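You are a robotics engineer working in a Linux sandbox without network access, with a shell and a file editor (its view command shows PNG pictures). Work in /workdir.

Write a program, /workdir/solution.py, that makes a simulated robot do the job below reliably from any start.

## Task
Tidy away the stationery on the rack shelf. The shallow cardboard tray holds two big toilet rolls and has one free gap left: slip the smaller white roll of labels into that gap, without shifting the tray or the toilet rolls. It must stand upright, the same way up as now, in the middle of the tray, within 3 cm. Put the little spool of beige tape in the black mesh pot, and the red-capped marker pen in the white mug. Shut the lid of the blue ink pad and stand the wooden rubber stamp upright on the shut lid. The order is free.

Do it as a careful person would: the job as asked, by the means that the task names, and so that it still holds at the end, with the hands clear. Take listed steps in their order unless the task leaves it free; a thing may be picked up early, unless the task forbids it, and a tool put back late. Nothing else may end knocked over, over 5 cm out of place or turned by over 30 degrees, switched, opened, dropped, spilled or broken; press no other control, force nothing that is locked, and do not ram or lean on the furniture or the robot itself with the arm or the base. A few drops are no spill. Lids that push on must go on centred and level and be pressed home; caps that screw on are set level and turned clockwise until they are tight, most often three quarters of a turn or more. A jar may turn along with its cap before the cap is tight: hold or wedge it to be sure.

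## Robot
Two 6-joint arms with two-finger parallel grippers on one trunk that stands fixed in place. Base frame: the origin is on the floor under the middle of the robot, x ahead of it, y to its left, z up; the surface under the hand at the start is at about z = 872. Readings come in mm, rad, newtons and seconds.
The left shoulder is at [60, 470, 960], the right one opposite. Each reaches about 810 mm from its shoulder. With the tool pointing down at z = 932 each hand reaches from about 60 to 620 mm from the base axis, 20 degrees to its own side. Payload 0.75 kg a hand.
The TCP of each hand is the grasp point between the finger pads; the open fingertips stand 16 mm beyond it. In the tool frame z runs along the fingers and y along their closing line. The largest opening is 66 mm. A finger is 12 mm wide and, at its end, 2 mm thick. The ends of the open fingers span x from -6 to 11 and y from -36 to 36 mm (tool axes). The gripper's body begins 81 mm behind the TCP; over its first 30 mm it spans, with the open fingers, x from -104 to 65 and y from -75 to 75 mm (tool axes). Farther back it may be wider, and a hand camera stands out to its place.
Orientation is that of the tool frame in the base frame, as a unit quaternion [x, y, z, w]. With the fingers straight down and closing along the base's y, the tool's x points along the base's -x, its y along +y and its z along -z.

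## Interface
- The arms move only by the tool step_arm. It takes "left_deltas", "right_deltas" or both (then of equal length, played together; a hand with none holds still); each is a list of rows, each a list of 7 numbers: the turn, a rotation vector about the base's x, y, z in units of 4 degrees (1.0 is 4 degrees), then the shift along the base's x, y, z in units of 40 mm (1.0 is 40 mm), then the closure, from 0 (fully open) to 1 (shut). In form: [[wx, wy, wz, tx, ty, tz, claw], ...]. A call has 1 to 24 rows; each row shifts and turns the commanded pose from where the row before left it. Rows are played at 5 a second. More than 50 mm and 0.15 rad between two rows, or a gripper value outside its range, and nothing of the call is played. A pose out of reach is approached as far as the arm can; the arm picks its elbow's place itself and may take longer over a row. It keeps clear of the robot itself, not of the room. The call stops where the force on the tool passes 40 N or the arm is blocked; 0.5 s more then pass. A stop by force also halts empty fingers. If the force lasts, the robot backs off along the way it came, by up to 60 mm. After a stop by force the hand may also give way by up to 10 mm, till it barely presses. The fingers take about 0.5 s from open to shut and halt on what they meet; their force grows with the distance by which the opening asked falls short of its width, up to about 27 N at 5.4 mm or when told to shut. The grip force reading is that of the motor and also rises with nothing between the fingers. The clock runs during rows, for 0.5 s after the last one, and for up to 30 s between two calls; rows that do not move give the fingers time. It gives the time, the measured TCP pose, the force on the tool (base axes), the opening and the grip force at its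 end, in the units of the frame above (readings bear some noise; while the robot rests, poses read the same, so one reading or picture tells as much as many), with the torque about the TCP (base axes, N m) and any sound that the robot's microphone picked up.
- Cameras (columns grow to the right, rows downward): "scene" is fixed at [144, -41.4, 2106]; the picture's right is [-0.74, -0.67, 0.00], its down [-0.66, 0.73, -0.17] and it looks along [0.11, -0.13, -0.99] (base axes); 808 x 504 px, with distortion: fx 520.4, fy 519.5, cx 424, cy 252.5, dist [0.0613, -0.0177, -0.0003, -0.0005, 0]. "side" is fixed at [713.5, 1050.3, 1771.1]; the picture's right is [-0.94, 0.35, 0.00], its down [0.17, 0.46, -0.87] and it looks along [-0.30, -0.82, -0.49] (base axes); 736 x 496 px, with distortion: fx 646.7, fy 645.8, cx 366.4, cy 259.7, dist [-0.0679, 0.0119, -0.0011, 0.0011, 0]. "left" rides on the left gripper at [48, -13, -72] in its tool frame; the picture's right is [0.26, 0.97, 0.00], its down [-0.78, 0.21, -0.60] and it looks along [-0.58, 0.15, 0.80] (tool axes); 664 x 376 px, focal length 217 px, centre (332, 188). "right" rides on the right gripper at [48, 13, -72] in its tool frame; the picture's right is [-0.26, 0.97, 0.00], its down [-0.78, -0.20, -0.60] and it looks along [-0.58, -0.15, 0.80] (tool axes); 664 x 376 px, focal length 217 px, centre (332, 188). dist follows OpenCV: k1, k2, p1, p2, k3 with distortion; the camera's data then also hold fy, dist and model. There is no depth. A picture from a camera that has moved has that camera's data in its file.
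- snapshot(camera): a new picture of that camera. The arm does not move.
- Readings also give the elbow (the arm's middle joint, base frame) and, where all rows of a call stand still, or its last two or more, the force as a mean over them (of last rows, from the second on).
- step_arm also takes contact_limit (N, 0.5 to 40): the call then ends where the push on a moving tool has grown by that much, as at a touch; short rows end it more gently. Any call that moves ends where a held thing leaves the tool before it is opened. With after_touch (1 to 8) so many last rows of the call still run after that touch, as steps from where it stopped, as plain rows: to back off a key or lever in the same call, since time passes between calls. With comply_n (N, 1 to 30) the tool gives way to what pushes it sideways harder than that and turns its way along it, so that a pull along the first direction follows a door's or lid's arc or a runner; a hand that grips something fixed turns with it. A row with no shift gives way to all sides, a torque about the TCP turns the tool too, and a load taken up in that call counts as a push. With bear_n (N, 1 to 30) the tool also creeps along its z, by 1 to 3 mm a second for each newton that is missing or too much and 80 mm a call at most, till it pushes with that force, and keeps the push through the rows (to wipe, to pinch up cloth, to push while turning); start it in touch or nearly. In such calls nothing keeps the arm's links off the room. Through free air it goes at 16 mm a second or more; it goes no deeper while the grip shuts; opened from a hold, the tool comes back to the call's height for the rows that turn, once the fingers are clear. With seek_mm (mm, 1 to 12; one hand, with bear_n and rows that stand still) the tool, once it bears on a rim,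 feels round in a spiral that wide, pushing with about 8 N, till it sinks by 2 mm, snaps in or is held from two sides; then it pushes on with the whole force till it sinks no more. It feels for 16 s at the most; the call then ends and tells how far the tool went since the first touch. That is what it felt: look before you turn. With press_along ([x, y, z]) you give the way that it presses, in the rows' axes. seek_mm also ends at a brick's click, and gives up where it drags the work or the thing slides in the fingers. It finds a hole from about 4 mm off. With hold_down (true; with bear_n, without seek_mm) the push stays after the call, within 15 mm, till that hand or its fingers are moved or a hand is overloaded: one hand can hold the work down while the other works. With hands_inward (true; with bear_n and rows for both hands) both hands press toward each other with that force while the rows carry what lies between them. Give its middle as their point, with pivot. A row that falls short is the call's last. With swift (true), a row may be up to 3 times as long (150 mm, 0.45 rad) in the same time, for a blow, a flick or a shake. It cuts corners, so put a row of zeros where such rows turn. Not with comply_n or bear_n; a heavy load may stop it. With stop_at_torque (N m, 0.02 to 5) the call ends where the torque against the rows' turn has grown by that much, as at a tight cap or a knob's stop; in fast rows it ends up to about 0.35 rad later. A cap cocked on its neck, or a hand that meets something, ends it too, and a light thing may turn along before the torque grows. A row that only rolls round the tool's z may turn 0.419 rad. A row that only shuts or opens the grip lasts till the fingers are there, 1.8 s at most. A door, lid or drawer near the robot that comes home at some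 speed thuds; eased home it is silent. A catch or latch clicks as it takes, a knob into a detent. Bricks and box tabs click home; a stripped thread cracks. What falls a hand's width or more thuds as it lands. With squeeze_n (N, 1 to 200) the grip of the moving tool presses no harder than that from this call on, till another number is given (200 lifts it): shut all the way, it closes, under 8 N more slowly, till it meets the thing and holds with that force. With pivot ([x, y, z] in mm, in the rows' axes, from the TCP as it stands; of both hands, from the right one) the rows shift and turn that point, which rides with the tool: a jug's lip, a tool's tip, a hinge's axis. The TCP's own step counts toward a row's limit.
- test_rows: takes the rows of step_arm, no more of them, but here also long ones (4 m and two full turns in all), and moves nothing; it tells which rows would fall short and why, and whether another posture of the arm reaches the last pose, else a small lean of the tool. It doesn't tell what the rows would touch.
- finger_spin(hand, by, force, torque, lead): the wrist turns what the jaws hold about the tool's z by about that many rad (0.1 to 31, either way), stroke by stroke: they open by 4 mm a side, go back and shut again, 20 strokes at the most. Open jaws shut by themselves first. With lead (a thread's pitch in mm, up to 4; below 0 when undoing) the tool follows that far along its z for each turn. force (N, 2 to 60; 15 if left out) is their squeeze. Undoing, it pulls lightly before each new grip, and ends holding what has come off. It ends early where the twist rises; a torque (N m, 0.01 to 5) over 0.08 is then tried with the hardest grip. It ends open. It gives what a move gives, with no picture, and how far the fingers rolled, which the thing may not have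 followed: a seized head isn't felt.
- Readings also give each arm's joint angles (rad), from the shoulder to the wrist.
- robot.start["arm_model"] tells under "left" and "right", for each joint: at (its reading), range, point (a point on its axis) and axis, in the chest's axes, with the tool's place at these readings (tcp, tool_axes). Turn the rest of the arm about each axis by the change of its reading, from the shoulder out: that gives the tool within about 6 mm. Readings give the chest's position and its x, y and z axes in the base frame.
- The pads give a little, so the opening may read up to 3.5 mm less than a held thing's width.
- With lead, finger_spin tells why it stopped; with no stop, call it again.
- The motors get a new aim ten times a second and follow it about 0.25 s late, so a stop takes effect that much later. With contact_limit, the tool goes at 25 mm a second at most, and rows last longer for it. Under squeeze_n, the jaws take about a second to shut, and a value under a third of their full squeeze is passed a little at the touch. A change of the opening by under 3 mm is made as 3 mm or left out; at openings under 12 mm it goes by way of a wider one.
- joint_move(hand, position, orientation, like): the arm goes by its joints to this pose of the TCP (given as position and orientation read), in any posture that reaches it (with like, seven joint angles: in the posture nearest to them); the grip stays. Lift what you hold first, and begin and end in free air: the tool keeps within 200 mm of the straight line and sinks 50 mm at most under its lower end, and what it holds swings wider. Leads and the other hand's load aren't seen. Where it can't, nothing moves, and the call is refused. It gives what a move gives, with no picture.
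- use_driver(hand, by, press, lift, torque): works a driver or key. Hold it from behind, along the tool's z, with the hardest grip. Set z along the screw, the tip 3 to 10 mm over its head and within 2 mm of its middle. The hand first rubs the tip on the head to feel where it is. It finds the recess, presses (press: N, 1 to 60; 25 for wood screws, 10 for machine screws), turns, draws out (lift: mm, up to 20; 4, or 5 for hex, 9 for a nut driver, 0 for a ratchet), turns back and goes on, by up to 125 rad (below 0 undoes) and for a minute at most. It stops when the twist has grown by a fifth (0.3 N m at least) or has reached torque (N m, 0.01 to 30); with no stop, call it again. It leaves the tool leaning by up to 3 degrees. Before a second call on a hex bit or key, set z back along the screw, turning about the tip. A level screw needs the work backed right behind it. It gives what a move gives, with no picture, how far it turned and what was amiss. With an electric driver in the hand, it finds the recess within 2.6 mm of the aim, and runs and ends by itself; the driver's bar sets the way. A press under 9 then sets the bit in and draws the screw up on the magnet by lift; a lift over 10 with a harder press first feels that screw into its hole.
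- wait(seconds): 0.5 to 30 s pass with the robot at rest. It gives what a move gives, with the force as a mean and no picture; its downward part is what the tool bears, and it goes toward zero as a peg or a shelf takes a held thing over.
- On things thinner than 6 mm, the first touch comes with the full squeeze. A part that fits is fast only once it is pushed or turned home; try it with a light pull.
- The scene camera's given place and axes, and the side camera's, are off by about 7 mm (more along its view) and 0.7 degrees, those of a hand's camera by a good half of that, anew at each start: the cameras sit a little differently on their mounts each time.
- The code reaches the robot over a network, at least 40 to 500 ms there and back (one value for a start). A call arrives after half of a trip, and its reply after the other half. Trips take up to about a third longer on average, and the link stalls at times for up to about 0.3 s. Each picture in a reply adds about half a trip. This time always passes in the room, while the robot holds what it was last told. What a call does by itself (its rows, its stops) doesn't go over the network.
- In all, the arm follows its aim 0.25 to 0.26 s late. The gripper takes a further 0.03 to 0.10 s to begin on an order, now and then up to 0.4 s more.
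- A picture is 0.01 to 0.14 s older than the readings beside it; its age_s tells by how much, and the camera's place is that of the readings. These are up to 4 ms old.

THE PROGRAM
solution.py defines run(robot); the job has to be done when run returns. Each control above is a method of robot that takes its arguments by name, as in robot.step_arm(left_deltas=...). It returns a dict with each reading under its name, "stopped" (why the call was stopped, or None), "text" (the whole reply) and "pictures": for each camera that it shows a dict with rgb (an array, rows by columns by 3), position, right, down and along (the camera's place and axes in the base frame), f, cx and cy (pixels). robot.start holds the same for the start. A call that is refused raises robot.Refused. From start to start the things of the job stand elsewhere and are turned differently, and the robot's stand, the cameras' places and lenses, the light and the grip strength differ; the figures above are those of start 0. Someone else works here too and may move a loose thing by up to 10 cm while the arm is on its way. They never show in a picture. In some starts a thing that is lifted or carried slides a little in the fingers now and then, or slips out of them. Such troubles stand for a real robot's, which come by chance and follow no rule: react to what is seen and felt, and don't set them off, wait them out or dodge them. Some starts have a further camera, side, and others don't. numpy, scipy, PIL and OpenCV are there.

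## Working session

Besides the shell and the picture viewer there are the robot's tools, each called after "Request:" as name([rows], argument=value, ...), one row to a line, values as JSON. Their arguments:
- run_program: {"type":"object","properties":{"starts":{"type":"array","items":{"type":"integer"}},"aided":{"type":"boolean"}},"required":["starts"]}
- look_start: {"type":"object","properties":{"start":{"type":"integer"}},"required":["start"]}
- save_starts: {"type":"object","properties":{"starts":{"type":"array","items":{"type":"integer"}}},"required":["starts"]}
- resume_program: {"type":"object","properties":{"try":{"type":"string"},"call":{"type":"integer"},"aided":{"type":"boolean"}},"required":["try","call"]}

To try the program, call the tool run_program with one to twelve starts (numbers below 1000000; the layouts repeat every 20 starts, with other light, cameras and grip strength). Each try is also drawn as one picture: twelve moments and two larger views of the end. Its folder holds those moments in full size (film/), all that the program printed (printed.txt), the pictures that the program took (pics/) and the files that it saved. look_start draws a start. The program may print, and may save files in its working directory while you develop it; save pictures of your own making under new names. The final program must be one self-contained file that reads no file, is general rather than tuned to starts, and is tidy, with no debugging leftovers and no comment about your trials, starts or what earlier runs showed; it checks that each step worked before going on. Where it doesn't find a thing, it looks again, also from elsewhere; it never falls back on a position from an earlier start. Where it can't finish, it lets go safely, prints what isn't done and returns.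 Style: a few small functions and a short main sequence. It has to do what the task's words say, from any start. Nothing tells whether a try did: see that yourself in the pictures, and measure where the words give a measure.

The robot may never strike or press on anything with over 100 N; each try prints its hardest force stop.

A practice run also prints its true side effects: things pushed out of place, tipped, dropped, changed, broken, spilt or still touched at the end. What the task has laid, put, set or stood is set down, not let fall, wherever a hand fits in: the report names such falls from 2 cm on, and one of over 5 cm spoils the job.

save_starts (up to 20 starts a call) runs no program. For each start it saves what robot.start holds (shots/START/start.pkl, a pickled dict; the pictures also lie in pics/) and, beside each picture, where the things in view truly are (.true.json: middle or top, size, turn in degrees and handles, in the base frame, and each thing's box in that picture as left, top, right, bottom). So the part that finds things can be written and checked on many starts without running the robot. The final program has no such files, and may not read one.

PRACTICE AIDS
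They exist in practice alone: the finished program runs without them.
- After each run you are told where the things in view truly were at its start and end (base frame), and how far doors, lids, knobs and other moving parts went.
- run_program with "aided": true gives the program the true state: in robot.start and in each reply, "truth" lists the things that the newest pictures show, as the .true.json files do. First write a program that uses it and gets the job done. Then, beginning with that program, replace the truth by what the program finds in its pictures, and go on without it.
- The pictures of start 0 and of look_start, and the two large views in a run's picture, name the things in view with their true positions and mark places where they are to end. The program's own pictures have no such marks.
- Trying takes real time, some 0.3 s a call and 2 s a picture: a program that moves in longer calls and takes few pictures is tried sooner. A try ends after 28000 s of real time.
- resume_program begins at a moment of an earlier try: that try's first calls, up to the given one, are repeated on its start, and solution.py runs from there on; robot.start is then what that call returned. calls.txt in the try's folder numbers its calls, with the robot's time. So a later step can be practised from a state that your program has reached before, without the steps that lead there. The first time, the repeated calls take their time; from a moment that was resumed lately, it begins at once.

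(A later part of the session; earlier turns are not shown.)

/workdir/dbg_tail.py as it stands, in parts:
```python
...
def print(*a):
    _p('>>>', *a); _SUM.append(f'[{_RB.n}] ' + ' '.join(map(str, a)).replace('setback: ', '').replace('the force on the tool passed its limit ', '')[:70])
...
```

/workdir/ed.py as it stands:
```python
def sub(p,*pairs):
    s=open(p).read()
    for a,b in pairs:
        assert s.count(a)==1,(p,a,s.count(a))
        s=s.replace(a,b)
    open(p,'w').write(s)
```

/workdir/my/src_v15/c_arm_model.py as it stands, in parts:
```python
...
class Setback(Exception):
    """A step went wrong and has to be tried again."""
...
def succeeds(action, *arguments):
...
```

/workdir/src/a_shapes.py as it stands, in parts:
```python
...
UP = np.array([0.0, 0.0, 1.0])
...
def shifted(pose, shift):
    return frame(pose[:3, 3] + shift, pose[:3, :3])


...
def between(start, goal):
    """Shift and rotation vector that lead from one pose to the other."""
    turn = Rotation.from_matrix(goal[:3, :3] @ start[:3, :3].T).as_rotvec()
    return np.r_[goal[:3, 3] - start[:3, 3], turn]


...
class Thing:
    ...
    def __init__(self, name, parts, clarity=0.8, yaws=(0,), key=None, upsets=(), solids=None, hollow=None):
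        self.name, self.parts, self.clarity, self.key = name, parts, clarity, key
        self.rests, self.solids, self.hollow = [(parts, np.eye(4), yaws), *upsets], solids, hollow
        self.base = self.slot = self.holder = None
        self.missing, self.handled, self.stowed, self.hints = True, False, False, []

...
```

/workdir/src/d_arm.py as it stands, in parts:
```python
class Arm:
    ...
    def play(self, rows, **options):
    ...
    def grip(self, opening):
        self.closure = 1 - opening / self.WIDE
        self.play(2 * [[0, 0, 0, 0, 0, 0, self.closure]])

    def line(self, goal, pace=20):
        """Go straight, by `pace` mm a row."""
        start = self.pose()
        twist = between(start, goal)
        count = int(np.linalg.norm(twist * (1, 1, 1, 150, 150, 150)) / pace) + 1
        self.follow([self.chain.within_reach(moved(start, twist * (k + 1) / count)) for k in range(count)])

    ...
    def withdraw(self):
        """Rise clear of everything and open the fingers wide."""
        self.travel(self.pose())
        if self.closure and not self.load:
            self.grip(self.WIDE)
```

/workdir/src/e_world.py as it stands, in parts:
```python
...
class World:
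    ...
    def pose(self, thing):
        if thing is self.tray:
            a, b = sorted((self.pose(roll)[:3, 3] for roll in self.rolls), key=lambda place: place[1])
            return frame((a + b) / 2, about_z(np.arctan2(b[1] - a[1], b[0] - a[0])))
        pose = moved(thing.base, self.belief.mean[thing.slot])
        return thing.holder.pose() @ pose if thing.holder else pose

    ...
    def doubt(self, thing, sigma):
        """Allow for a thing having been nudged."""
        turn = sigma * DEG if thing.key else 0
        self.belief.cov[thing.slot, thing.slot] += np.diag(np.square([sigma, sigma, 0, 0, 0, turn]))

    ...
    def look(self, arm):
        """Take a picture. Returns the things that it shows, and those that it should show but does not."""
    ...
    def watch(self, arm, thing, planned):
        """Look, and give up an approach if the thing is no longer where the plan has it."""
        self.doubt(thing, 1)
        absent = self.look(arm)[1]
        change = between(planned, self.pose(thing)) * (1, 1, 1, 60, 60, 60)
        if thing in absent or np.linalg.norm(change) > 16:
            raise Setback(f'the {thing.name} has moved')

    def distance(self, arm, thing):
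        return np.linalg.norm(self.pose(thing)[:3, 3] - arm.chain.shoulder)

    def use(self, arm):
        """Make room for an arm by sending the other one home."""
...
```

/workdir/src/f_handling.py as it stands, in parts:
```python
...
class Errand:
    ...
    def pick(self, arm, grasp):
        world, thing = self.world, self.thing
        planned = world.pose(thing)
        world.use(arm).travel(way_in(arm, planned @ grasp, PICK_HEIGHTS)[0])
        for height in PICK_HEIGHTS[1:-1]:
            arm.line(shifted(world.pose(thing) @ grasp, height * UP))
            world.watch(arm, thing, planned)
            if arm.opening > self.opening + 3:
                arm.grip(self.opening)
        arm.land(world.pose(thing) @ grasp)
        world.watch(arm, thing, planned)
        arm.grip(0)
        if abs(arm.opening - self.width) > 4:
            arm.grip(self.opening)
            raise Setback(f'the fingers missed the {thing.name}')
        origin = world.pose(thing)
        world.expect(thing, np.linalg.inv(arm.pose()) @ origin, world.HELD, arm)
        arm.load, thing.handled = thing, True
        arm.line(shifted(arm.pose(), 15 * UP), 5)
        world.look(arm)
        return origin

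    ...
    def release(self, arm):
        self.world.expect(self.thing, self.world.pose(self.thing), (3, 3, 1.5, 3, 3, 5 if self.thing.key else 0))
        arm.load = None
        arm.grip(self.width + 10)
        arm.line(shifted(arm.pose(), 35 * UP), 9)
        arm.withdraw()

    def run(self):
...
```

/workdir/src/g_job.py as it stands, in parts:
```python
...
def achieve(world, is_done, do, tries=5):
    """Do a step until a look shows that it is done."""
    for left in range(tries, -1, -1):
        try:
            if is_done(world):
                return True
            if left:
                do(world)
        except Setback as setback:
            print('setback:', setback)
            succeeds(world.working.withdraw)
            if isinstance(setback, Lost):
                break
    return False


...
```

Request:
run_program(starts=[100,101,102,103,104,115,116,117,118,119], aided=true)

```text
start 100: the program ran to its end; ended at 942 s after 433 calls; force stops 0; side effects: none; picture: runs/023_start100/film.png
truly, at the start (base frame, mm): label roll middle [287.0, -283.0, 898.0], turned -60.0 degrees; delivery tray top [448.0, -250.0, 876.0], turned -90.0 degrees; tape roll on its spool middle [309.0, -152.0, 893.0], turned 136.0 degrees; pen pot middle [549.0, -18.0, 921.0], turned -17.0 degrees; marker pen middle [361.0, -442.0, 881.0], turned -179.0 degrees; mug middle [416.0, -587.0, 919.0], turned -111.0 degrees; ink pad lid middle [334.0, 104.0, 916.0], turned to 100.2 degrees (shut 0.0, open 180.0); rubber stamp middle [279.0, -6.0, 911.0], turned 152.0 degrees; ink pad middle [383.0, 101.0, 879.0], turned 87.0 degrees; toilet roll middle [448.0, -340.0, 925.0], turned -90.0 degrees; toilet roll middle [448.0, -160.0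, 925.0], turned -90.0 degrees; cardboard tray middle [448.0, -250.0, 887.0], turned -90.0 degrees; day pad pack middle [638.0, -250.0, 914.0], turned -87.0 degrees; family pad pack middle [597.0, 285.0, 924.0], turned -93.0 degrees
truly, at the end (base frame, mm): label roll middle [436.0, -249.0, 902.0], turned -54.0 degrees; delivery tray top [448.0, -250.0, 876.0], turned -90.0 degrees; tape roll on its spool middle [556.0, -13.0, 896.0], turned -127.0 degrees; pen pot middle [549.0, -18.0, 921.0], turned -17.0 degrees; marker pen middle [423.0, -570.0, 946.0], turned -132.0 degrees; mug middle [416.0, -587.0, 919.0], turned -111.0 degrees; ink pad lid middle [387.0, 99.0, 887.0], turned to -0.0 degrees (shut 0.0, open 180.0); rubber stamp middle [388.0, 98.0, 928.0], turned -95.0 degrees; ink pad middle [387.0, 99.0, 879.0], turned 87.0 degrees; toilet roll middle [448.0, -340.0, 925.0], turned -90.0 degrees; cardboard tray middle [448.0, -250.0, 887.0], turned -90.0 degrees; toilet roll middle [448.0, -160.0, 925.0], turned -90.0 degrees; family pad pack middle [597.0, 285.0, 924.0], turned -93.0 degrees
truly, parts that move: ink pad lid turns from 0 (shut) to 180 (open) degrees: 100.2 at the start, -0 to 100.2 on the way, -0 at the end; bench scale tare button slides from 0 (shut) to 2 (open) mm: -0 at the start, -0 to -0 on the way, -0 at the end; scanner power switch turns from -10 (shut) to 10 (open) degrees: -10 at the start, -10 to -10 on the way, -10 at the end
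[160] the marker pen has moved; [188] the mug has moved; [200] the mug has moved; [213] the mug has moved; [225] the mug has moved; [235] the marker pen has to be taken again; [263] the mug has moved; [275] the mug has moved; [287] the mug has moved; [299] the mug has moved; [309] the marker pen has to be taken again; [337] the mug has moved; [350] the mug has moved; [362] the mug has moved; [374] the mug has moved; [383] the marker pen has to be taken again; [433] all done | real 1101

start 101: the program ran to its end; ended at 429 s after 206 calls; force stops 0; side effects: none; picture: runs/023_start101/film.png
truly, at the start (base frame, mm): label roll middle [266.0, -322.0, 898.0], turned -175.0 degrees; delivery tray top [470.0, -282.0, 876.0], turned -90.0 degrees; tape roll on its spool middle [341.0, -112.0, 893.0], turned 55.0 degrees; pen pot middle [537.0, -21.0, 921.0], turned -53.0 degrees; marker pen middle [387.0, -517.0, 881.0], turned -22.0 degrees; mug middle [569.0, -531.0, 919.0], turned -52.0 degrees; ink pad lid middle [346.0, 79.0, 916.0], turned to 100.2 degrees (shut 0.0, open 180.0); rubber stamp middle [426.0, -100.0, 911.0], turned 9.0 degrees; ink pad middle [367.0, 123.0, 879.0], turned 154.0 degrees; toilet roll middle [470.0, -192.0, 925.0], turned -90.0 degrees; toilet roll middle [470.0, -372.0, 925.0], turned -90.0 degrees; cardboard tray middle [470.0, -282.0, 887.0], turned -90.0 degrees; day pad pack middle [660.0, -282.0, 914.0], turned -87.0 degrees; long pad pack middle [659.0, -139.0, 913.0], turned -92.0 degrees; family pad pack middle [619.0, 253.0, 924.0], turned -93.0 degrees
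truly, at the end (base frame, mm): label roll middle [453.0, -282.0, 902.0], turned -165.0 degrees; delivery tray top [470.0, -282.0, 876.0], turned -90.0 degrees; tape roll on its spool middle [535.0, -12.0, 896.0], turned 138.0 degrees; pen pot middle [537.0, -21.0, 921.0], turned -53.0 degrees; marker pen middle [556.0, -517.0, 946.0], turned 53.0 degrees; mug middle [569.0, -531.0, 919.0], turned -52.0 degrees; ink pad lid middle [367.0, 122.0, 887.0], turned to -0.0 degrees (shut 0.0, open 180.0); rubber stamp middle [368.0, 122.0, 928.0], turned 102.0 degrees; ink pad middle [367.0, 122.0, 879.0], turned 154.0 degrees; toilet roll middle [470.0, -372.0, 925.0], turned -90.0 degrees; cardboard tray middle [470.0, -282.0, 887.0], turned -90.0 degrees; toilet roll middle [470.0, -192.0, 925.0], turned -90.0 degrees
truly, parts that move: ink pad lid turns from 0 (shut) to 180 (open) degrees: 100.2 at the start, -0 to 100.2 on the way, -0 at the end; bench scale tare button slides from 0 (shut) to 2 (open) mm: -0 at the start, -0 to -0 on the way, -0 at the end; scanner power switch turns from -10 (shut) to 10 (open) degrees: -10 at the start, -10 to -10 on the way, -10 at the end
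[206] all done | real 712

start 102: the program ran to its end; ended at 469 s after 209 calls; force stops 0; side effects: none; picture: runs/023_start102/film.png
truly, at the start (base frame, mm): label roll middle [288.0, -322.0, 898.0], turned 85.0 degrees; delivery tray top [470.0, -296.0, 876.0], turned -90.0 degrees; tape roll on its spool middle [268.0, -213.0, 893.0], turned 137.0 degrees; pen pot middle [552.0, -27.0, 921.0], turned -157.0 degrees; marker pen middle [274.0, -516.0, 881.0], turned 87.0 degrees; mug middle [458.0, -516.0, 919.0], turned 174.0 degrees; ink pad lid middle [364.0, 80.0, 916.0], turned to 100.2 degrees (shut 0.0, open 180.0); rubber stamp middle [379.0, -5.0, 911.0], turned 173.0 degrees; ink pad middle [388.0, 122.0, 879.0], turned 150.0 degrees; toilet roll middle [470.0, -206.0, 925.0], turned -90.0 degrees; toilet roll middle [470.0, -386.0, 925.0], turned -90.0 degrees; cardboard tray middle [470.0, -296.0, 887.0], turned -90.0 degrees; day pad pack middle [660.0, -295.0, 914.0], turned -87.0 degrees
truly, at the end (base frame, mm): label roll middle [453.0, -294.0, 902.0], turned -111.0 degrees; tape roll on its spool middle [544.0, -24.0, 896.0], turned 25.0 degrees; pen pot middle [552.0, -27.0, 921.0], turned -157.0 degrees; marker pen middle [474.0, -516.0, 946.0], turned 44.0 degrees; mug middle [458.0, -516.0, 919.0], turned 174.0 degrees; ink pad lid middle [390.0, 124.0, 887.0], turned to -0.0 degrees (shut 0.0, open 180.0); rubber stamp middle [391.0, 122.0, 928.0], turned 150.0 degrees; ink pad middle [390.0, 124.0, 879.0], turned 150.0 degrees; toilet roll middle [470.0, -386.0, 925.0], turned -90.0 degrees; cardboard tray middle [470.0, -296.0, 887.0], turned -90.0 degrees; toilet roll middle [470.0, -206.0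, 925.0], turned -90.0 degrees
truly, parts that move: ink pad lid turns from 0 (shut) to 180 (open) degrees: 100.2 at the start, -0 to 100.2 on the way, -0 at the end; bench scale tare button slides from 0 (shut) to 2 (open) mm: -0 at the start, -0 to -0 on the way, -0 at the end; scanner power switch turns from -10 (shut) to 10 (open) degrees: -10 at the start, -10 to -10 on the way, -10 at the end
[209] all done | real 768

start 103: the program ran to its end; ended at 519 s after 216 calls; force stops 0; side effects: none; picture: runs/023_start103/film.png
truly, at the start (base frame, mm): label roll middle [284.0, -342.0, 898.0], turned 8.0 degrees; delivery tray top [470.0, -306.0, 876.0], turned -90.0 degrees; tape roll on its spool middle [270.0, -183.0, 893.0], turned -169.0 degrees; pen pot middle [546.0, -46.0, 921.0], turned 151.0 degrees; marker pen middle [293.0, -632.0, 881.0], turned 53.0 degrees; mug middle [556.0, -637.0, 919.0], turned -67.0 degrees; ink pad lid middle [423.0, 112.0, 916.0], turned to 100.2 degrees (shut 0.0, open 180.0); rubber stamp middle [271.0, -89.0, 911.0], turned -5.0 degrees; ink pad middle [376.0, 124.0, 879.0], turned -105.0 degrees; toilet roll middle [470.0, -216.0, 925.0], turned -90.0 degrees; toilet roll middle [470.0, -396.0, 925.0], turned -90.0 degrees; cardboard tray middle [470.0, -306.0, 887.0], turned -90.0 degrees; day pad pack middle [660.0, -306.0, 914.0], turned -87.0 degrees
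truly, at the end (base frame, mm): label roll middle [452.0, -307.0, 902.0], turned 176.0 degrees; delivery tray top [470.0, -306.0, 876.0], turned -90.0 degrees; tape roll on its spool middle [555.0, -42.0, 896.0], turned -180.0 degrees; pen pot middle [546.0, -46.0, 921.0], turned 151.0 degrees; marker pen middle [547.0, -621.0, 946.0], turned -85.0 degrees; mug middle [556.0, -637.0, 919.0], turned -67.0 degrees; ink pad lid middle [376.0, 124.0, 887.0], turned to -0.0 degrees (shut 0.0, open 180.0); rubber stamp middle [377.0, 125.0, 928.0], turned 74.0 degrees; ink pad middle [376.0, 124.0, 879.0], turned -105.0 degrees; toilet roll middle [470.0, -396.0, 925.0], turned -90.0 degrees; cardboard tray middle [470.0, -306.0, 887.0], turned -90.0 degrees; toilet roll middle [470.0, -216.0, 925.0], turned -90.0 degrees
truly, parts that move: ink pad lid turns from 0 (shut) to 180 (open) degrees: 100.2 at the start, -0 to 100.2 on the way, -0 at the end; bench scale tare button slides from 0 (shut) to 2 (open) mm: -0 at the start, -0 to -0 on the way, -0 at the end; black flask flip lid turns from 0 (shut) to 125 (open) degrees: 0.5 at the start, 0.5 to 0.5 on the way, 0.5 at the end; soap pump slides from 0 (shut) to 13 (open) mm: -0 at the start, -0 to -0 on the way, -0 at the end; green flask flip lid turns from 0 (shut) to 125 (open) degrees: 0.6 at the start, 0.6 to 0.6 on the way, 0.6 at the end; green flask lock ring turns from 0 (shut) to 120 (open) degrees: 0 at the start, 0 to 0 on the way, 0 at the end; scanner power switch turns from -10 (shut) to 10 (open) degrees: -10 at the start, -10 to -10 on the way, -10 at the end
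[216] all done | real 795

start 104: the program ran to its end; ended at 472 s after 210 calls; force stops 0; side effects: none; picture: runs/023_start104/film.png
truly, at the start (base frame, mm): label roll middle [282.0, -330.0, 898.0], turned -145.0 degrees; delivery tray top [473.0, -306.0, 876.0], turned -91.0 degrees; tape roll on its spool middle [292.0, -196.0, 893.0], turned 164.0 degrees; pen pot middle [556.0, -24.0, 921.0], turned 170.0 degrees; marker pen middle [399.0, -560.0, 881.0], turned 138.0 degrees; mug middle [560.0, -551.0, 919.0], turned -36.0 degrees; ink pad lid middle [390.0, 105.0, 916.0], turned to 100.2 degrees (shut 0.0, open 180.0); rubber stamp middle [392.0, -70.0, 911.0], turned 170.0 degrees; ink pad middle [428.0, 74.0, 879.0], turned 50.0 degrees; toilet roll middle [472.0, -396.0, 925.0], turned -91.0 degrees; toilet roll middle [474.0, -216.0, 925.0], turned -91.0 degrees; cardboard tray middle [473.0, -306.0, 887.0], turned -91.0 degrees; day pad pack middle [660.0, -290.0, 914.0], turned -87.0 degrees
truly, at the end (base frame, mm): label roll middle [457.0, -305.0, 902.0], turned -130.0 degrees; delivery tray top [473.0, -306.0, 876.0], turned -91.0 degrees; tape roll on its spool middle [561.0, -30.0, 896.0], turned -81.0 degrees; pen pot middle [556.0, -24.0, 921.0], turned 170.0 degrees; marker pen middle [547.0, -537.0, 946.0], turned 45.0 degrees; mug middle [560.0, -551.0, 919.0], turned -36.0 degrees; ink pad lid middle [428.0, 75.0, 887.0], turned to -0.0 degrees (shut 0.0, open 180.0); rubber stamp middle [429.0, 77.0, 928.0], turned -130.0 degrees; ink pad middle [428.0, 75.0, 879.0], turned 50.0 degrees; toilet roll middle [472.0, -396.0, 925.0], turned -91.0 degrees; cardboard tray middle [473.0, -306.0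, 887.0], turned -91.0 degrees; toilet roll middle [474.0, -216.0, 925.0], turned -91.0 degrees
truly, parts that move: ink pad lid turns from 0 (shut) to 180 (open) degrees: 100.2 at the start, -0 to 100.2 on the way, -0 at the end; black flask flip lid turns from 0 (shut) to 125 (open) degrees: 0.5 at the start, 0.5 to 0.5 on the way, 0.5 at the end; bench scale tare button slides from 0 (shut) to 2 (open) mm: -0 at the start, -0 to -0 on the way, -0 at the end; soap pump slides from 0 (shut) to 13 (open) mm: -0 at the start, -0 to -0 on the way, -0 at the end; green flask flip lid turns from 0 (shut) to 125 (open) degrees: 0.6 at the start, 0.6 to 0.6 on the way, 0.6 at the end; scanner power switch turns from -10 (shut) to 10 (open) degrees: -10 at the start, -10 to -10 on the way, -10 at the end
[15] the label roll has moved; [210] all done | real 761

start 115: the program ran to its end; ended at 428 s after 201 calls; force stops 0; side effects: none; picture: runs/023_start115/film.png
truly, at the start (base frame, mm): label roll middle [342.0, -298.0, 898.0], turned 86.0 degrees; delivery tray top [470.0, -278.0, 876.0], turned -90.0 degrees; tape roll on its spool middle [256.0, -177.0, 893.0], turned 90.0 degrees; pen pot middle [539.0, -48.0, 921.0], turned -143.0 degrees; marker pen middle [307.0, -468.0, 881.0], turned 128.0 degrees; mug middle [571.0, -518.0, 919.0], turned -54.0 degrees; ink pad lid middle [379.0, 28.0, 916.0], turned to 100.2 degrees (shut 0.0, open 180.0); rubber stamp middle [342.0, -172.0, 911.0], turned 146.0 degrees; ink pad middle [359.0, 72.0, 879.0], turned -155.0 degrees; toilet roll middle [470.0, -368.0, 925.0], turned -90.0 degrees; toilet roll middle [470.0, -188.0, 925.0], turned -90.0 degrees; cardboard tray middle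 [470.0, -278.0, 887.0], turned -90.0 degrees
truly, at the end (base frame, mm): label roll middle [453.0, -277.0, 902.0], turned -112.0 degrees; tape roll on its spool middle [531.0, -46.0, 896.0], turned -149.0 degrees; pen pot middle [539.0, -48.0, 921.0], turned -143.0 degrees; marker pen middle [561.0, -504.0, 946.0], turned 35.0 degrees; mug middle [571.0, -518.0, 919.0], turned -54.0 degrees; ink pad lid middle [357.0, 72.0, 887.0], turned to -0.0 degrees (shut 0.0, open 180.0); rubber stamp middle [359.0, 74.0, 928.0], turned 169.0 degrees; ink pad middle [357.0, 72.0, 879.0], turned -155.0 degrees; toilet roll middle [470.0, -368.0, 925.0], turned -90.0 degrees; cardboard tray middle [470.0, -278.0, 887.0], turned -90.0 degrees; toilet roll middle [470.0, -188.0, 925.0], turned -90.0 degrees
truly, parts that move: ink pad lid turns from 0 (shut) to 180 (open) degrees: 100.2 at the start, -0 to 100.2 on the way, -0 at the end; bench scale tare button slides from 0 (shut) to 2 (open) mm: -0 at the start, -0 to -0 on the way, -0 at the end; scanner power switch turns from -10 (shut) to 10 (open) degrees: -10 at the start, -10 to -10 on the way, -10 at the end
[201] all done | real 712

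start 116: the program ran to its end; ended at 471 s after 210 calls; force stops 0; side effects: none; picture: runs/023_start116/film.png
truly, at the start (base frame, mm): label roll middle [295.0, -281.0, 898.0], turned 67.0 degrees; delivery tray top [448.0, -250.0, 876.0], turned -90.0 degrees; tape roll on its spool middle [283.0, -173.0, 893.0], turned -163.0 degrees; pen pot middle [528.0, -30.0, 921.0], turned -90.0 degrees; marker pen middle [324.0, -415.0, 881.0], turned 96.0 degrees; mug middle [583.0, -497.0, 919.0], turned 142.0 degrees; ink pad lid middle [478.0, 80.0, 916.0], turned to 100.2 degrees (shut 0.0, open 180.0); rubber stamp middle [288.0, 33.0, 911.0], turned 76.0 degrees; ink pad middle [430.0, 90.0, 879.0], turned -101.0 degrees; toilet roll middle [448.0, -160.0, 925.0], turned -90.0 degrees; toilet roll middle [448.0, -340.0, 925.0], turned -90.0 degrees; cardboard tray middle [448.0, -250.0, 887.0], turned -90.0 degrees; family pad pack middle [597.0, 285.0, 924.0], turned -93.0 degrees; day pad pack middle [638.0, -251.0, 914.0], turned -87.0 degrees
truly, at the end (base frame, mm): label roll middle [432.0, -251.0, 902.0], turned 77.0 degrees; tape roll on its spool middle [530.0, -38.0, 896.0], turned -29.0 degrees; pen pot middle [528.0, -30.0, 921.0], turned -90.0 degrees; marker pen middle [611.0, -522.0, 946.0], turned 129.0 degrees; mug middle [583.0, -497.0, 919.0], turned 142.0 degrees; ink pad lid middle [431.0, 88.0, 887.0], turned to -0.0 degrees (shut 0.0, open 180.0); rubber stamp middle [431.0, 87.0, 928.0], turned 78.0 degrees; ink pad middle [431.0, 88.0, 879.0], turned -101.0 degrees; toilet roll middle [448.0, -340.0, 925.0], turned -90.0 degrees; cardboard tray middle [448.0, -250.0, 887.0], turned -90.0 degrees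; toilet roll middle [448.0, -160.0, 925.0], turned -90.0 degrees; family pad pack middle [597.0, 285.0, 924.0], turned -93.0 degrees
truly, parts that move: ink pad lid turns from 0 (shut) to 180 (open) degrees: 100.2 at the start, -0 to 100.2 on the way, -0 at the end; bench scale tare button slides from 0 (shut) to 2 (open) mm: -0 at the start, -0 to -0 on the way, -0 at the end; scanner power switch turns from -10 (shut) to 10 (open) degrees: -10 at the start, -10 to -10 on the way, -10 at the end
[210] all done | real 775

start 117: the program ran to its end; ended at 498 s after 216 calls; force stops 1, the hardest at 40 N; side effects: none; picture: runs/023_start117/film.png
truly, at the start (base frame, mm): label roll middle [330.0, -280.0, 898.0], turned -90.0 degrees; delivery tray top [470.0, -250.0, 876.0], turned -90.0 degrees; tape roll on its spool middle [320.0, -180.0, 893.0], turned -90.0 degrees; pen pot middle [550.0, -30.0, 921.0], turned -90.0 degrees; marker pen middle [340.0, -450.0, 881.0], turned -90.0 degrees; mug middle [510.0, -508.0, 919.0], turned -90.0 degrees; ink pad lid middle [433.0, 30.0, 916.0], turned to 100.2 degrees (shut 0.0, open 180.0); rubber stamp middle [300.0, -80.0, 911.0], turned -90.0 degrees; ink pad middle [384.0, 30.0, 879.0], turned -90.0 degrees; toilet roll middle [470.0, -340.0, 925.0], turned -90.0 degrees; toilet roll middle [470.0, -160.0, 925.0], turned -90.0 degrees; cardboard tray middle [470.0, -250.0, 887.0], turned -90.0 degrees; day pad pack middle [660.0, -250.0, 914.0], turned -87.0 degrees; family pad pack middle [619.0, 285.0, 924.0], turned -93.0 degrees
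truly, at the end (base frame, mm): label roll middle [455.0, -251.0, 902.0], turned -78.0 degrees; tape roll on its spool middle [546.0, -36.0, 896.0], turned -82.0 degrees; pen pot middle [550.0, -30.0, 921.0], turned -90.0 degrees; marker pen middle [512.0, -484.0, 946.0], turned 74.0 degrees; mug middle [510.0, -508.0, 919.0], turned -90.0 degrees; ink pad lid middle [384.0, 30.0, 887.0], turned to -0.0 degrees (shut 0.0, open 180.0); rubber stamp middle [385.0, 32.0, 928.0], turned -92.0 degrees; ink pad middle [384.0, 30.0, 879.0], turned -90.0 degrees; toilet roll middle [470.0, -340.0, 925.0], turned -90.0 degrees; cardboard tray middle [470.0, -250.0, 887.0], turned -90.0 degrees; toilet roll middle [470.0, -160.0, 925.0], turned -90.0 degrees; family pad pack middle [619.0, 285.0, 924.0], turned -93.0 degrees
truly, parts that move: ink pad lid turns from 0 (shut) to 180 (open) degrees: 100.2 at the start, -0 to 100.2 on the way, -0 at the end; bench scale tare button slides from 0 (shut) to 2 (open) mm: -0 at the start, -0 to -0 on the way, -0 at the end; black flask flip lid turns from 0 (shut) to 125 (open) degrees: 0.5 at the start, 0.5 to 0.5 on the way, 0.5 at the end; black flask lock ring turns from 0 (shut) to 120 (open) degrees: 0 at the start, 0 to 0 on the way, 0 at the end
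[161] stopped in row 1 (right hand): at 40 N (the readings are from after th; [216] all done | real 776

start 118: the program ran to its end; ended at 489 s after 213 calls; force stops 0; side effects: none; picture: runs/023_start118/film.png
truly, at the start (base frame, mm): label roll middle [271.0, -295.0, 898.0], turned -132.0 degrees; delivery tray top [470.0, -271.0, 876.0], turned -90.0 degrees; tape roll on its spool middle [274.0, -207.0, 893.0], turned 76.0 degrees; pen pot middle [575.0, -40.0, 921.0], turned 98.0 degrees; marker pen middle [300.0, -464.0, 881.0], turned -36.0 degrees; mug middle [429.0, -533.0, 919.0], turned 106.0 degrees; ink pad lid middle [349.0, 127.0, 916.0], turned to 100.2 degrees (shut 0.0, open 180.0); rubber stamp middle [287.0, -86.0, 911.0], turned -149.0 degrees; ink pad middle [395.0, 146.0, 879.0], turned 112.0 degrees; toilet roll middle [470.0, -361.0, 925.0], turned -90.0 degrees; toilet roll middle [470.0, -181.0, 925.0], turned -90.0 degrees; cardboard tray middle [470.0, -271.0, 887.0], turned -90.0 degrees; day pad pack middle [660.0, -271.0, 914.0], turned -87.0 degrees; family pad pack middle [619.0, 264.0, 924.0], turned -93.0 degrees
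truly, at the end (base frame, mm): label roll middle [456.0, -273.0, 902.0], turned -5.0 degrees; delivery tray top [470.0, -271.0, 876.0], turned -90.0 degrees; tape roll on its spool middle [584.0, -40.0, 896.0], turned 176.0 degrees; pen pot middle [575.0, -40.0, 921.0], turned 98.0 degrees; marker pen middle [433.0, -549.0, 946.0], turned 29.0 degrees; mug middle [429.0, -533.0, 919.0], turned 106.0 degrees; ink pad lid middle [395.0, 146.0, 887.0], turned to -0.0 degrees (shut 0.0, open 180.0); rubber stamp middle [396.0, 147.0, 928.0], turned -67.0 degrees; ink pad middle [395.0, 146.0, 879.0], turned 112.0 degrees; toilet roll middle [470.0, -361.0, 925.0], turned -90.0 degrees; cardboard tray middle [470.0, -271.0, 887.0], turned -90.0 degrees; toilet roll middle [470.0, -181.0, 925.0], turned -90.0 degrees
truly, parts that move: ink pad lid turns from 0 (shut) to 180 (open) degrees: 100.2 at the start, -0 to 100.2 on the way, -0 at the end; bench scale tare button slides from 0 (shut) to 2 (open) mm: -0 at the start, -0 to -0 on the way, -0 at the end; black flask flip lid turns from 0 (shut) to 125 (open) degrees: 0.5 at the start, 0.5 to 0.5 on the way, 0.5 at the end; green flask flip lid turns from 0 (shut) to 125 (open) degrees: 0.6 at the start, 0.6 to 0.6 on the way, 0.6 at the end; green flask lock ring turns from 0 (shut) to 120 (open) degrees: 0 at the start, 0 to 0 on the way, 0 at the end; scanner power switch turns from -10 (shut) to 10 (open) degrees: -10 at the start, -10 to -10 on the way, -10 at the end
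[213] all done | real 775

start 119: the program ran to its end; ended at 475 s after 222 calls; force stops 0; side effects: none; picture: runs/023_start119/film.png
truly, at the start (base frame, mm): label roll middle [271.0, -324.0, 898.0], turned -76.0 degrees; delivery tray top [470.0, -281.0, 876.0], turned -90.0 degrees; tape roll on its spool middle [283.0, -183.0, 893.0], turned -133.0 degrees; pen pot middle [547.0, -25.0, 921.0], turned -87.0 degrees; marker pen middle [341.0, -551.0, 881.0], turned 8.0 degrees; mug middle [601.0, -554.0, 919.0], turned 118.0 degrees; ink pad lid middle [421.0, 86.0, 916.0], turned to 100.2 degrees (shut 0.0, open 180.0); rubber stamp middle [311.0, -67.0, 911.0], turned 108.0 degrees; ink pad middle [414.0, 135.0, 879.0], turned -172.0 degrees; toilet roll middle [470.0, -191.0, 925.0], turned -90.0 degrees; toilet roll middle [470.0, -371.0, 925.0], turned -90.0 degrees; cardboard tray middle [470.0, -281.0, 887.0], turned -90.0 degrees
truly, at the end (base frame, mm): label roll middle [453.0, -280.0, 902.0], turned 91.0 degrees; tape roll on its spool middle [542.0, -23.0, 896.0], turned -23.0 degrees; pen pot middle [547.0, -25.0, 921.0], turned -87.0 degrees; marker pen middle [608.0, -569.0, 946.0], turned -83.0 degrees; mug middle [601.0, -554.0, 919.0], turned 118.0 degrees; ink pad lid middle [414.0, 136.0, 887.0], turned to -0.0 degrees (shut 0.0, open 180.0); rubber stamp middle [417.0, 136.0, 928.0], turned -172.0 degrees; ink pad middle [414.0, 136.0, 879.0], turned -172.0 degrees; toilet roll middle [470.0, -371.0, 925.0], turned -90.0 degrees; cardboard tray middle [470.0, -281.0, 887.0], turned -90.0 degrees; toilet roll middle [470.0, -191.0, 925.0], turned -90.0 degrees
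truly, parts that move: ink pad lid turns from 0 (shut) to 180 (open) degrees: 100.2 at the start, -0 to 100.2 on the way, -0 at the end; bench scale tare button slides from 0 (shut) to 2 (open) mm: -0 at the start, -0 to -0 on the way, -0 at the end; scanner power switch turns from -10 (shut) to 10 (open) degrees: -10 at the start, -10 to -10 on the way, -10 at the end
[167] the marker pen has moved; [222] all done | real 789
```

```bash
cd /workdir && sed -n '/== marker pen/,$p' runs/023_start100/dbg.txt | cut -c1-190 | sed -n '14,62p'
```

```text
   [170] settle x1 err [ 0.1 -0.2  1.2] F[ 4. -0.  5.]
   [172] settle x1 err [ 0.4 -0.2  0.8] F[4. 1. 7.]
[173] r3 [ 506. -431.  890.] w32 1s: mark .60/.6
        T mark [ 450. -434.  881.] tilt 0/0 err [-3.6  4.1  0.2] | mug [ 423. -569.  919.] tilt 0/0 err [-4.3  5.6  0.5]
   [174] grip 0 -> 15.5
[176] r3 [ 506. -432.  904.] w16 1s: mark .53/.4
        T mark [ 450. -434.  896.] tilt 5/1 err [-4.5  3.7  2.2] | mug [ 423. -569.  919.] tilt 0/0 err [-4.2  5.6  0.5]
[179] r3 [ 380. -626. 1082.] w16 1s: mug .57/1.0
        T mark [ 335. -619. 1051.] tilt 24/23 err [-7.   7.5  3.8] | mug [ 423. -569.  919.] tilt 0/0 err [-3.5  6.5  0.6]
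      plan 4.9 [-1.57, -0.0, 0.0, -0.17, 0.08, 2.01]
   [181] settle x1 err [0.7 0.2 0.4] F[14.  2.  3.]
[182] r3 [ 419. -557. 1126.] w16 1s: 
        T mark [ 425. -572. 1065.] tilt 91/90 err [-4.9  9.7  0.3] | mug [ 423. -569.  919.] tilt 0/0 err [-3.5  6.5  0.6]
   [183] settle x1 err [-0.7  0.8 -0.2] F[2. 1. 6.]
[184] r3 [ 418. -557. 1088.] w16 1s: 
        T mark [ 423. -572. 1028.] tilt 91/90 err [-4.2 10.  -0.4] | mug [ 423. -569.  919.] tilt 0/0 err [-3.5  6.5  0.6]
   [185] settle x1 err [-1.1 -0.2 -1.2] F[2. 2. 6.]
[186] r3 [ 417. -558. 1052.] w16 1s: 
        T mark [ 422. -572.  992.] tilt 91/90 err [-3.9  9.6 -0.4] | mug [ 423. -569.  919.] tilt 0/0 err [-3.5  6.5  0.6]
   [187] settle x1 err [ 0.6 -0.1  0.4] F[3. 3. 5.]
[188] r3 [ 419. -558. 1025.] w16 2s: !mug .07/.4
        T mark [ 424. -572.  965.] tilt 91/90 err [-4.   9.4  0. ] | mug [ 423. -569.  919.] tilt 0/0 err [-3.5  6.5  0.6]
>>> setback: the mug has moved
[191] r3 [ 350. -586. 1078.] w16 2s: mark .47/.4 mug .60/1.0
        T mark [ 325. -551. 1046.] tilt 27/22 err [-4.3  9.   3.7] | mug [ 423. -569.  919.] tilt 0/0 err [-3.5  6.6  0.6]
      plan 5.0 [-1.6, -0.0, -0.0, 0.03, -0.08, 2.08]
   [193] settle x1 err [-0.1  0.4  0.8] F[12.  2.  1.]
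[194] r3 [ 418. -554. 1125.] w16 1s: 
        T mark [ 423. -571. 1066.] tilt 92/90 err [-3.8  9.1 -0.3] | mug [ 423. -569.  919.] tilt 0/0 err [-3.5  6.6  0.6]
   [195] settle x1 err [ 0.9  0.4 -0.2] F[2. 2. 5.]
[196] r3 [ 418. -554. 1087.] w16 1s: 
        T mark [ 423. -570. 1028.] tilt 92/90 err [-3.2  7.9 -0.5] | mug [ 423. -569.  919.] tilt 0/0 err [-3.5  6.6  0.6]
   [197] settle x1 err [-0.8 -0.2 -0.3] F[3. 2. 6.]
[198] r3 [ 417. -555. 1052.] w16 1s: 
        T mark [ 421. -570.  992.] tilt 92/90 err [-2.8  7.8  0.4] | mug [ 423. -569.  919.] tilt 0/0 err [-3.5  6.6  0.6]
   [199] settle x1 err [ 0.  -0.3 -0.2] F[2. 0. 5.]
[200] r3 [ 418. -555. 1024.] w16 2s: !mug .07/.5
        T mark [ 423. -571.  964.] tilt 92/90 err [-3.7  7.7  0.6] | mug [ 423. -569.  919.] tilt 0/0 err [-3.5  6.6  0.6]
>>> setback: the mug has moved
[203] r3 [ 350. -587. 1079.] w16 1s: mark .52/.4 mug .60/1.0
        T mark [ 324. -553. 1047.] tilt 28/21 err [-3.7  9.5  2.7] | mug [ 423. -569.  919.] tilt 0/0 err [-3.3  7.   0.6]
      plan 5.0 [-1.58, 0.0, -0.0, 0.1, -0.07, 2.13]
   [205] settle x1 err [ 0.9  0.1 -1.4] F[4. 0. 3.]
[206] r3 [ 419. -553. 1123.] w16 1s: 
        T mark [ 424. -570. 1063.] tilt 93/90 err [-3.8  7.6  0.4] | mug [ 423. -569.  919.] tilt 0/0 err [-3.3  7.   0.6]
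   [207] settle x1 err [-0.6 -0.   0.5] F[2. 1. 5.]
[208] r3 [ 418. -553. 1088.] w16 1s: 
        T mark [ 422. -570. 1028.] tilt 93/90 err [-3.2  7.5  0.5] | mug [ 423. -569.  919.] tilt 0/0 err [-3.3  7.   0.6]
   [209] settle x1 err [-0.5  0.2  0.1] F[1. 1. 4.]
```

```bash
cd /workdir && grep -n -B14 -A10 "stopped in row" runs/023_start117/dbg.txt | cut -c1-330 | head -44; python - <<'E'
import pickle,numpy as np
np.set_printoptions(precision=1,suppress=True,linewidth=200)
st,L=pickle.load(open('/workdir/runs/023_start117/log.pkl','rb'))
for n in range(156,166):
    k,a,r=L[n-1]
    if k=='step':
        s='left' if 'left_deltas' in a else 'right'
        d=np.array(a[s+'_deltas']); print(n,s,len(d),'shift',d[:,3:6].sum(0)*40,'turn',d[:,:3].sum(0)*4,r[s+'_position'],np.degrees(r[s+'_joint angles']).round(),r[s+'_wrist_force'])
E
```

```text
144-        T stam [385.  32. 928.] tilt 0/1 err [ 0.8 -0.8  2.8] | ink  [384.  30. 879.] tilt 0/0 err [ 0.4 -1.1 -0.4]
145-[150] r3 [ 360. -497. 1075.] w66 1s: toil .46/.3 labe .46/.5 mug .52/1.0 mark .80/1.0
146-        T stam [385.  32. 928.] tilt 0/1 err [ 0.8 -0.8  2.8] | ink  [384.  30. 879.] tilt 0/0 err [ 0.5 -1.  -0.4]
147-      plan 5.2 [-2.0, 0.0, 0.0, 0.01, -0.19, 2.09]
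148-== marker pen: right tool z [  0.  14. -99.] q [ -11.   -3.  129.    9.   57. -107.] (19s)
149-[153] r3 [ 342. -496.  952.] w66 2s: toil .47/.6 ink  .70/.9@0 mark .72/1.0 stam .60/1.0
150-        T mark [ 340. -450.  881.] tilt 0/0 err [ 2.4 -0.9 -0.2] | mug [ 510. -489.  919.] tilt 0/0 err [-1.3  0.1  0.2]
151-   [154] grip 32 -> 31.9
152-[156] r3 [ 342. -496.  916.] w32 1s: ink  .64/.8@0 mark .70/1.0 stam .57/.8
153-        T mark [ 340. -450.  881.] tilt 0/0 err [ 2.3 -1.4 -0.2] | mug [ 510. -489.  919.] tilt 0/0 err [-1.2  0.1  0.2]
154-   [157] settle x1 err [ 0.3  0.  -0.1] F[1. 1. 8.]
155-   [159] settle x1 err [-0.1 -0.7  0.5] F[-1. -2. 11.]
156-[160] r3 [ 342. -498.  891.] w32 1s: ink  .54/.7@0 mark .64/1.0 stam .48/.5
157-        T mark [ 340. -450.  881.] tilt 0/0 err [ 2.2 -1.7 -0.2] | mug [ 510. -489.  919.] tilt 0/0 err [-1.1  0.1  0.2]
158:   [161] t=361.7 stopped in row 1 (right hand): the force on the tool passed its limit at 40 N (the readings are from after the stop); the commanded pose is now the measured one
159:>>> setback: stopped in row 1 (right hand): the force on the tool passed its limit at 40 N (the readings are from after the stop); the commanded pose is now the measured one
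160-   [164] t=367.5 heard: thud
161-   [164] grip 66.0 -> 66.0
162-[166] r3 [ 359. -484. 1041.] w66 2s: toil .56/.6 mug .50/.6 mark .81/1.0
163-        T mark [ 341. -450.  881.] tilt 0/0 err [ 0.2 -0.2 -0.2] | mug [ 510. -489.  919.] tilt 0/0 err [-1.2  0.2  0.2]
164-      plan 5.1 [-1.93, -0.0, -0.0, 0.09, 0.04, 2.18]
165-== marker pen: right tool z [ -0.  14. -99.] q [ -11.   -3.  128.    9.   57. -108.] (18s)
166-[169] r3 [ 343. -498.  950.] w66 2s: toil .48/.5 ink  .72/.9@0 mark .73/1.0 stam .62/1.0
167-        T mark [ 341. -450.  881.] tilt 0/0 err [ 2.  -0.9 -0.3] | mug [ 510. -489.  919.] tilt 0/0 err [-0.9  0.4  0.3]
168-   [170] grip 32 -> 32.0
169-[172] r3 [ 343. -496.  918.] w32 1s: ink  .65/.9@0 mark .70/1.0 stam .59/.7
157 right 2 shift [  0.7  -1.6 -10.6] turn [-0.3 -0.1  0.2] [341.3, -495.9, 903.5] [ -11.   -4.    0.  127.    9.   60. -107.] [0.7, 0.8, 7.8]
158 right 3 shift [-0.2  0.8 -8.8] turn [0.  0.1 0.2] [341.0, -496.6, 894.7] [ -11.   -3.    0.  128.    9.   58. -107.] [1.3, -0.6, 6.8]
159 right 3 shift [-0.   1.3 -6.1] turn [0.  0.  0.2] [340.8, -496.6, 889.2] [ -11.   -3.    0.  128.    9.   57. -107.] [-1.0, -2.2, 11.2]
161 right 2 shift [0. 0. 0.] turn [0. 0. 0.] [341.2, -496.6, 889.1] [ -11.   -3.    0.  128.    9.   57. -107.] [4.8, -0.1, 2.4]
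162 right 8 shift [  1.1  -0.8 134.3] turn [-0.6 -2.  -0.1] [342.4, -497.2, 1016.5] [ -11.  -13.    0.  113.    8.   81. -104.] [2.4, 0.2, -8.0]
163 right 2 shift [ -2.   -0.3 -14.8] turn [0.8 3.1 0.2] [341.6, -497.7, 1012.7] [ -11.  -12.    0.  113.    8.   82. -104.] [-0.2, 0.6, 5.0]
164 right 2 shift [0. 0. 0.] turn [0. 0. 0.] [341.4, -497.8, 1012.5] [ -11.  -12.    0.  113.    8.   82. -104.] [2.4, 0.3, 1.8]
165 right 10 shift [19.2 14.7 30.8] turn [ -8.9   3.3 -54.8] [358.7, -484.5, 1039.3] [ -3. -11.   0. 106.   0.  86. -39.] [-10.2, -1.7, -7.1]
```

```bash
cd /workdir && python - <<'E'
import pickle,numpy as np,glob,re,cv2
st,L=pickle.load(open('/workdir/runs/023_start117/log.pkl','rb'))
print([l for l in L[160][2]['text'].split('\n') if l.startswith(('right_grip','right_finger','right_moment','stop'))])
out=[]
for run in sorted(glob.glob('runs/015*')+glob.glob('runs/02[0-3]*')):
    st,L=pickle.load(open(run+'/log.pkl','rb')); on=False
    for l in open(run+'/dbg.txt'):
        if l.startswith('=='): on='marker' in l
        m=re.match(r'\s+\[(\d+)\] grip 0 -> (\S+)',l)
        if on and m:
            n=int(m[1]); a=L[n-3][2]; b=L[n-1][2]
            if 'right_wrist_force' in a: out.append(f"{run[14:]}:{a['right_wrist_force'][2]:.0f}>{b['right_wrist_force'][2]:.0f}")
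print(' '.join(out))
r='runs/023_start100/'
ims=[cv2.imread(r+f'ov_{n:03d}.jpg') for n in (182,186,188)]+[cv2.imread('runs/023_start117/ov_160.jpg')]
cv2.imwrite('my/a.jpg',np.vstack([np.hstack(ims[i:i+2]) for i in (0,2)]))
E
```

```text
['right_moment: [-0.1, 0.07, 0.03]', 'right_grip_width: 19.0', 'right_finger_force: 29.9', 'stops so far: 1, the hardest at 40 N', 'stopped in row 1 (right hand): the force on the tool passed its limit at 40 N (the readings are from after the stop); the commanded pose is now the measured one']
5:7>5 6:10>8 7:17>11 8:8>8 8:9>6 10:8>10 11:8>10 12:7>12 13:8>8 14:7>7 14:8>4 9:6>8 16:8>9 16:10>6 17:7>9 17:-7>-1 18:0>2 19:4>4 0:8>6 0:10>8 17:6>5 18:8>9 18:13>15 2:8>12 2:8>8 100:7>4 100:10>6 100:14>11 100:8>10 101:4>6 102:8>8 103:7>8 104:8>10 115:11>10 116:8>9 117:9>11 118:8>6 119:6>7
```

View /workdir/my/a.jpg

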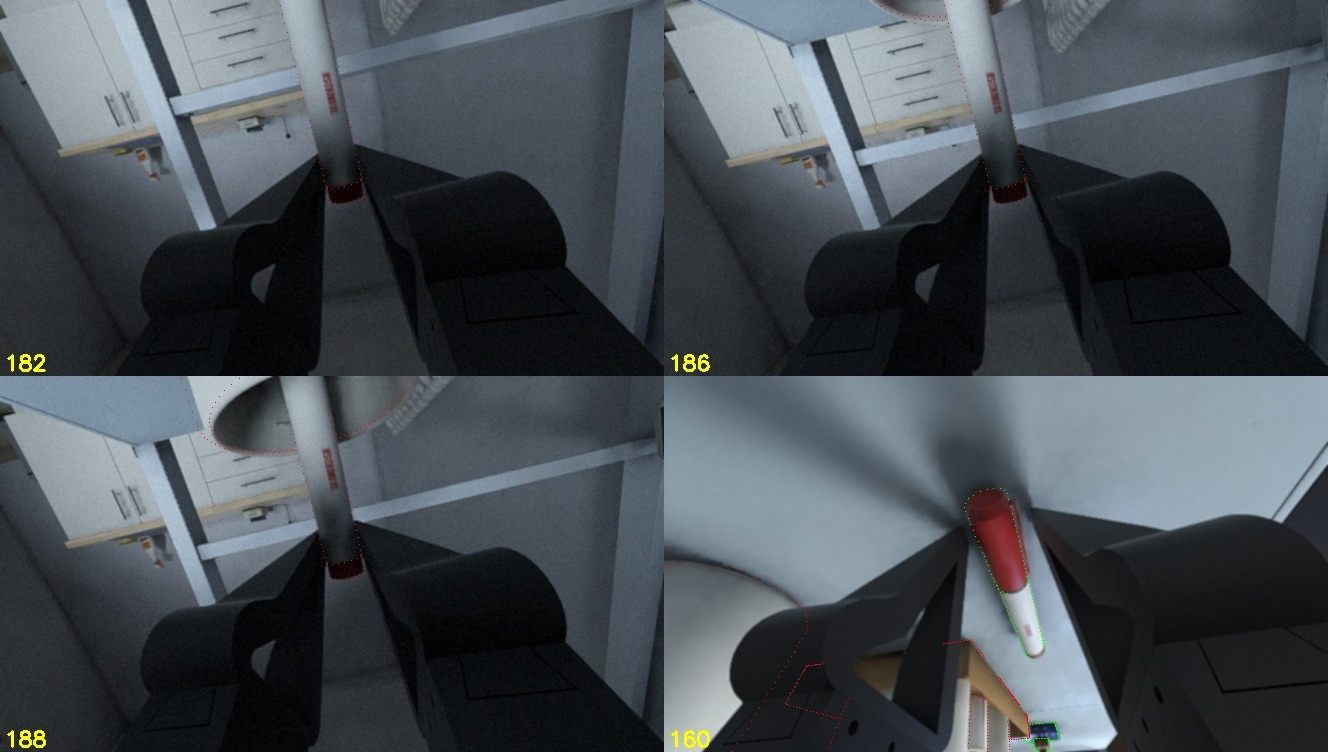

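```bash
cd /workdir && export OMP_NUM_THREADS=1 && python - <<'E'
from ed import sub
sub('/workdir/src/a_shapes.py',
("self.missing, self.handled, self.stowed, self.hints = True, False, False, []","self.missing, self.handled, self.stowed = True, False, False\n        self.hints, self.missed_at = [], []"))
sub('/workdir/src/e_world.py',
('''        """Look, and give up an approach if the thing is no longer where the plan has it."""
        self.doubt(thing, 1)
        absent = self.look(arm)[1]
        change = between(planned, self.pose(thing)) * (1, 1, 1, 60, 60, 60)
        if thing in absent or np.linalg.norm(change) > 16:
            raise Setback(f'the {thing.name} has moved')
''','''        """Look, and give up an approach if the thing is no longer where the plan has it.

        If it is missed again at a place where it has since been found, the view is to blame."""
        self.doubt(thing, 1)
        absent, place = self.look(arm)[1], planned[:3, 3]
        if thing in absent and all(np.linalg.norm(place - earlier) > 12 for earlier in thing.missed_at):
            thing.missed_at.append(place)
            raise Setback(f'the {thing.name} is not to be seen')
        if np.linalg.norm(between(planned, self.pose(thing)) * (1, 1, 1, 60, 60, 60)) > 16:
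            raise Setback(f'the {thing.name} has moved')
'''))
sub('/workdir/src/d_arm.py',
('''        self.closure = 1 - opening / self.WIDE
        self.play(2 * [[0, 0, 0, 0, 0, 0, self.closure]])
''','''        """Set the fingers; a stop by force halts them, so they are then told again."""
        self.closure = 1 - opening / self.WIDE
        rows = 2 * [[0, 0, 0, 0, 0, 0, self.closure]]
        if not succeeds(self.play, rows):
            self.play(rows)
'''),
('''        if self.closure and not self.load:
            self.grip(self.WIDE)
''','''        if self.closure:
            self.grip(self.WIDE)

    def back_off(self):
        """Let go of whatever the fingers may have caught, and only then withdraw."""
        if self.closure == 1:
            succeeds(self.grip, self.opening + 12)
        for _ in range(2):
            if succeeds(self.withdraw):
                break
'''))
sub('/workdir/src/f_handling.py',
('''        if abs(arm.opening - self.width) > 4:
            arm.grip(self.opening)
            raise''','''        if abs(arm.opening - self.width) > 4:
            arm.grip(self.opening)
            raise'''),
('''        arm.line(shifted(arm.pose(), 15 * UP), 5)
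        world.look(arm)
        return origin''','''        if succeeds(arm.line, shifted(arm.pose(), 15 * UP), 5):
            world.look(arm)
        return origin'''),
('''        arm.line(shifted(arm.pose(), 35 * UP), 9)
        arm.withdraw()
''','''        succeeds(arm.line, shifted(arm.pose(), 35 * UP), 9)
        arm.back_off()
'''))
sub('/workdir/src/g_job.py',("            succeeds(world.working.withdraw)\n","            world.working.back_off()\n"))
E
python smoke.py 023_start102 125; grep -h "grip 0" runs/023*/dbg.txt | awk '{print $NF}' | tr '\n' ' '; echo; python ev.py 023 2>&1 | tail -32 | cut -c1-220
```

```text
2 4 6 8 10 12 15 18 19 22 25 30 33 36 39 42 44 46 55 57 60 63 67 70 74 77 81 83 85 94 97 101 103 105 112 113 114 117 119 123 24.5 5.6 0.0 26.7 15.5 15.5 15.5 15.5 24.0 5.8 0.0 27.5 15.7 24.5 6.0 0.0 27.2 15.8 24.1 5.5 0.0 27.6 19.0 24.2 6.0 0.0 28.8 19.2 24.3 5.8 0.0 28.2 19.1 23.8 5.7 0.0 27.4 15.6 23.9 5.8 0.0 26.9 19.0 24.3 5.7 0.0 27.4 15.6 24.1 5.9 0.0 27.8 15.5 
023_start100 lab12 st1 lab fall0; tape fall35; stamp fall0; pen fall0; pen fall-1; pen fall1; pen fall7 | moved ink pad 4 night pad 66
023_start101 lab17 st1 lab fall0; tape fall43; stamp fall1; pen fall3 | moved day pad p 140 family pa 82 night pad 66
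023_start102 lab17 st2 lab fall0; tape fall40; stamp fall1; pen fall2 | moved ink pad 3 day pad p 71 night pad 66 family pa 82
023_start103 lab18 st1 lab fall1; tape fall42; stamp fall1; pen fall5 | moved long pad  55 night pad 66 family pa 82
023_start104 lab16 st2 lab fall1; tape fall41; stamp fall1; pen fall5 | moved day pad p 71 night pad 67 family pa 82
023_start115 lab17 st3 lab fall1; tape fall38; stamp fall1; pen fall4 | moved ink pad 2 day pad p 140 night pad 66
023_start116 lab16 st1 lab fall0; tape fall38; stamp fall1; pen fall1 | moved ink pad 2 day pad p 71 night pad 67
023_start117 lab15 st2 lab fall0; tape fall38; stamp fall1; pen fall124; pen fall8 | moved day pad p 71 long pad  55
023_start118 lab14 st1 lab fall1; tape fall40; stamp fall1; pen fall4 | moved long pad  110 family pa 82 night pad 66
023_start119 lab17 st3 lab fall1; tape fall40; stamp fall1; pen fall3 | moved day pad p 71 night pad 66 family pa 82
```

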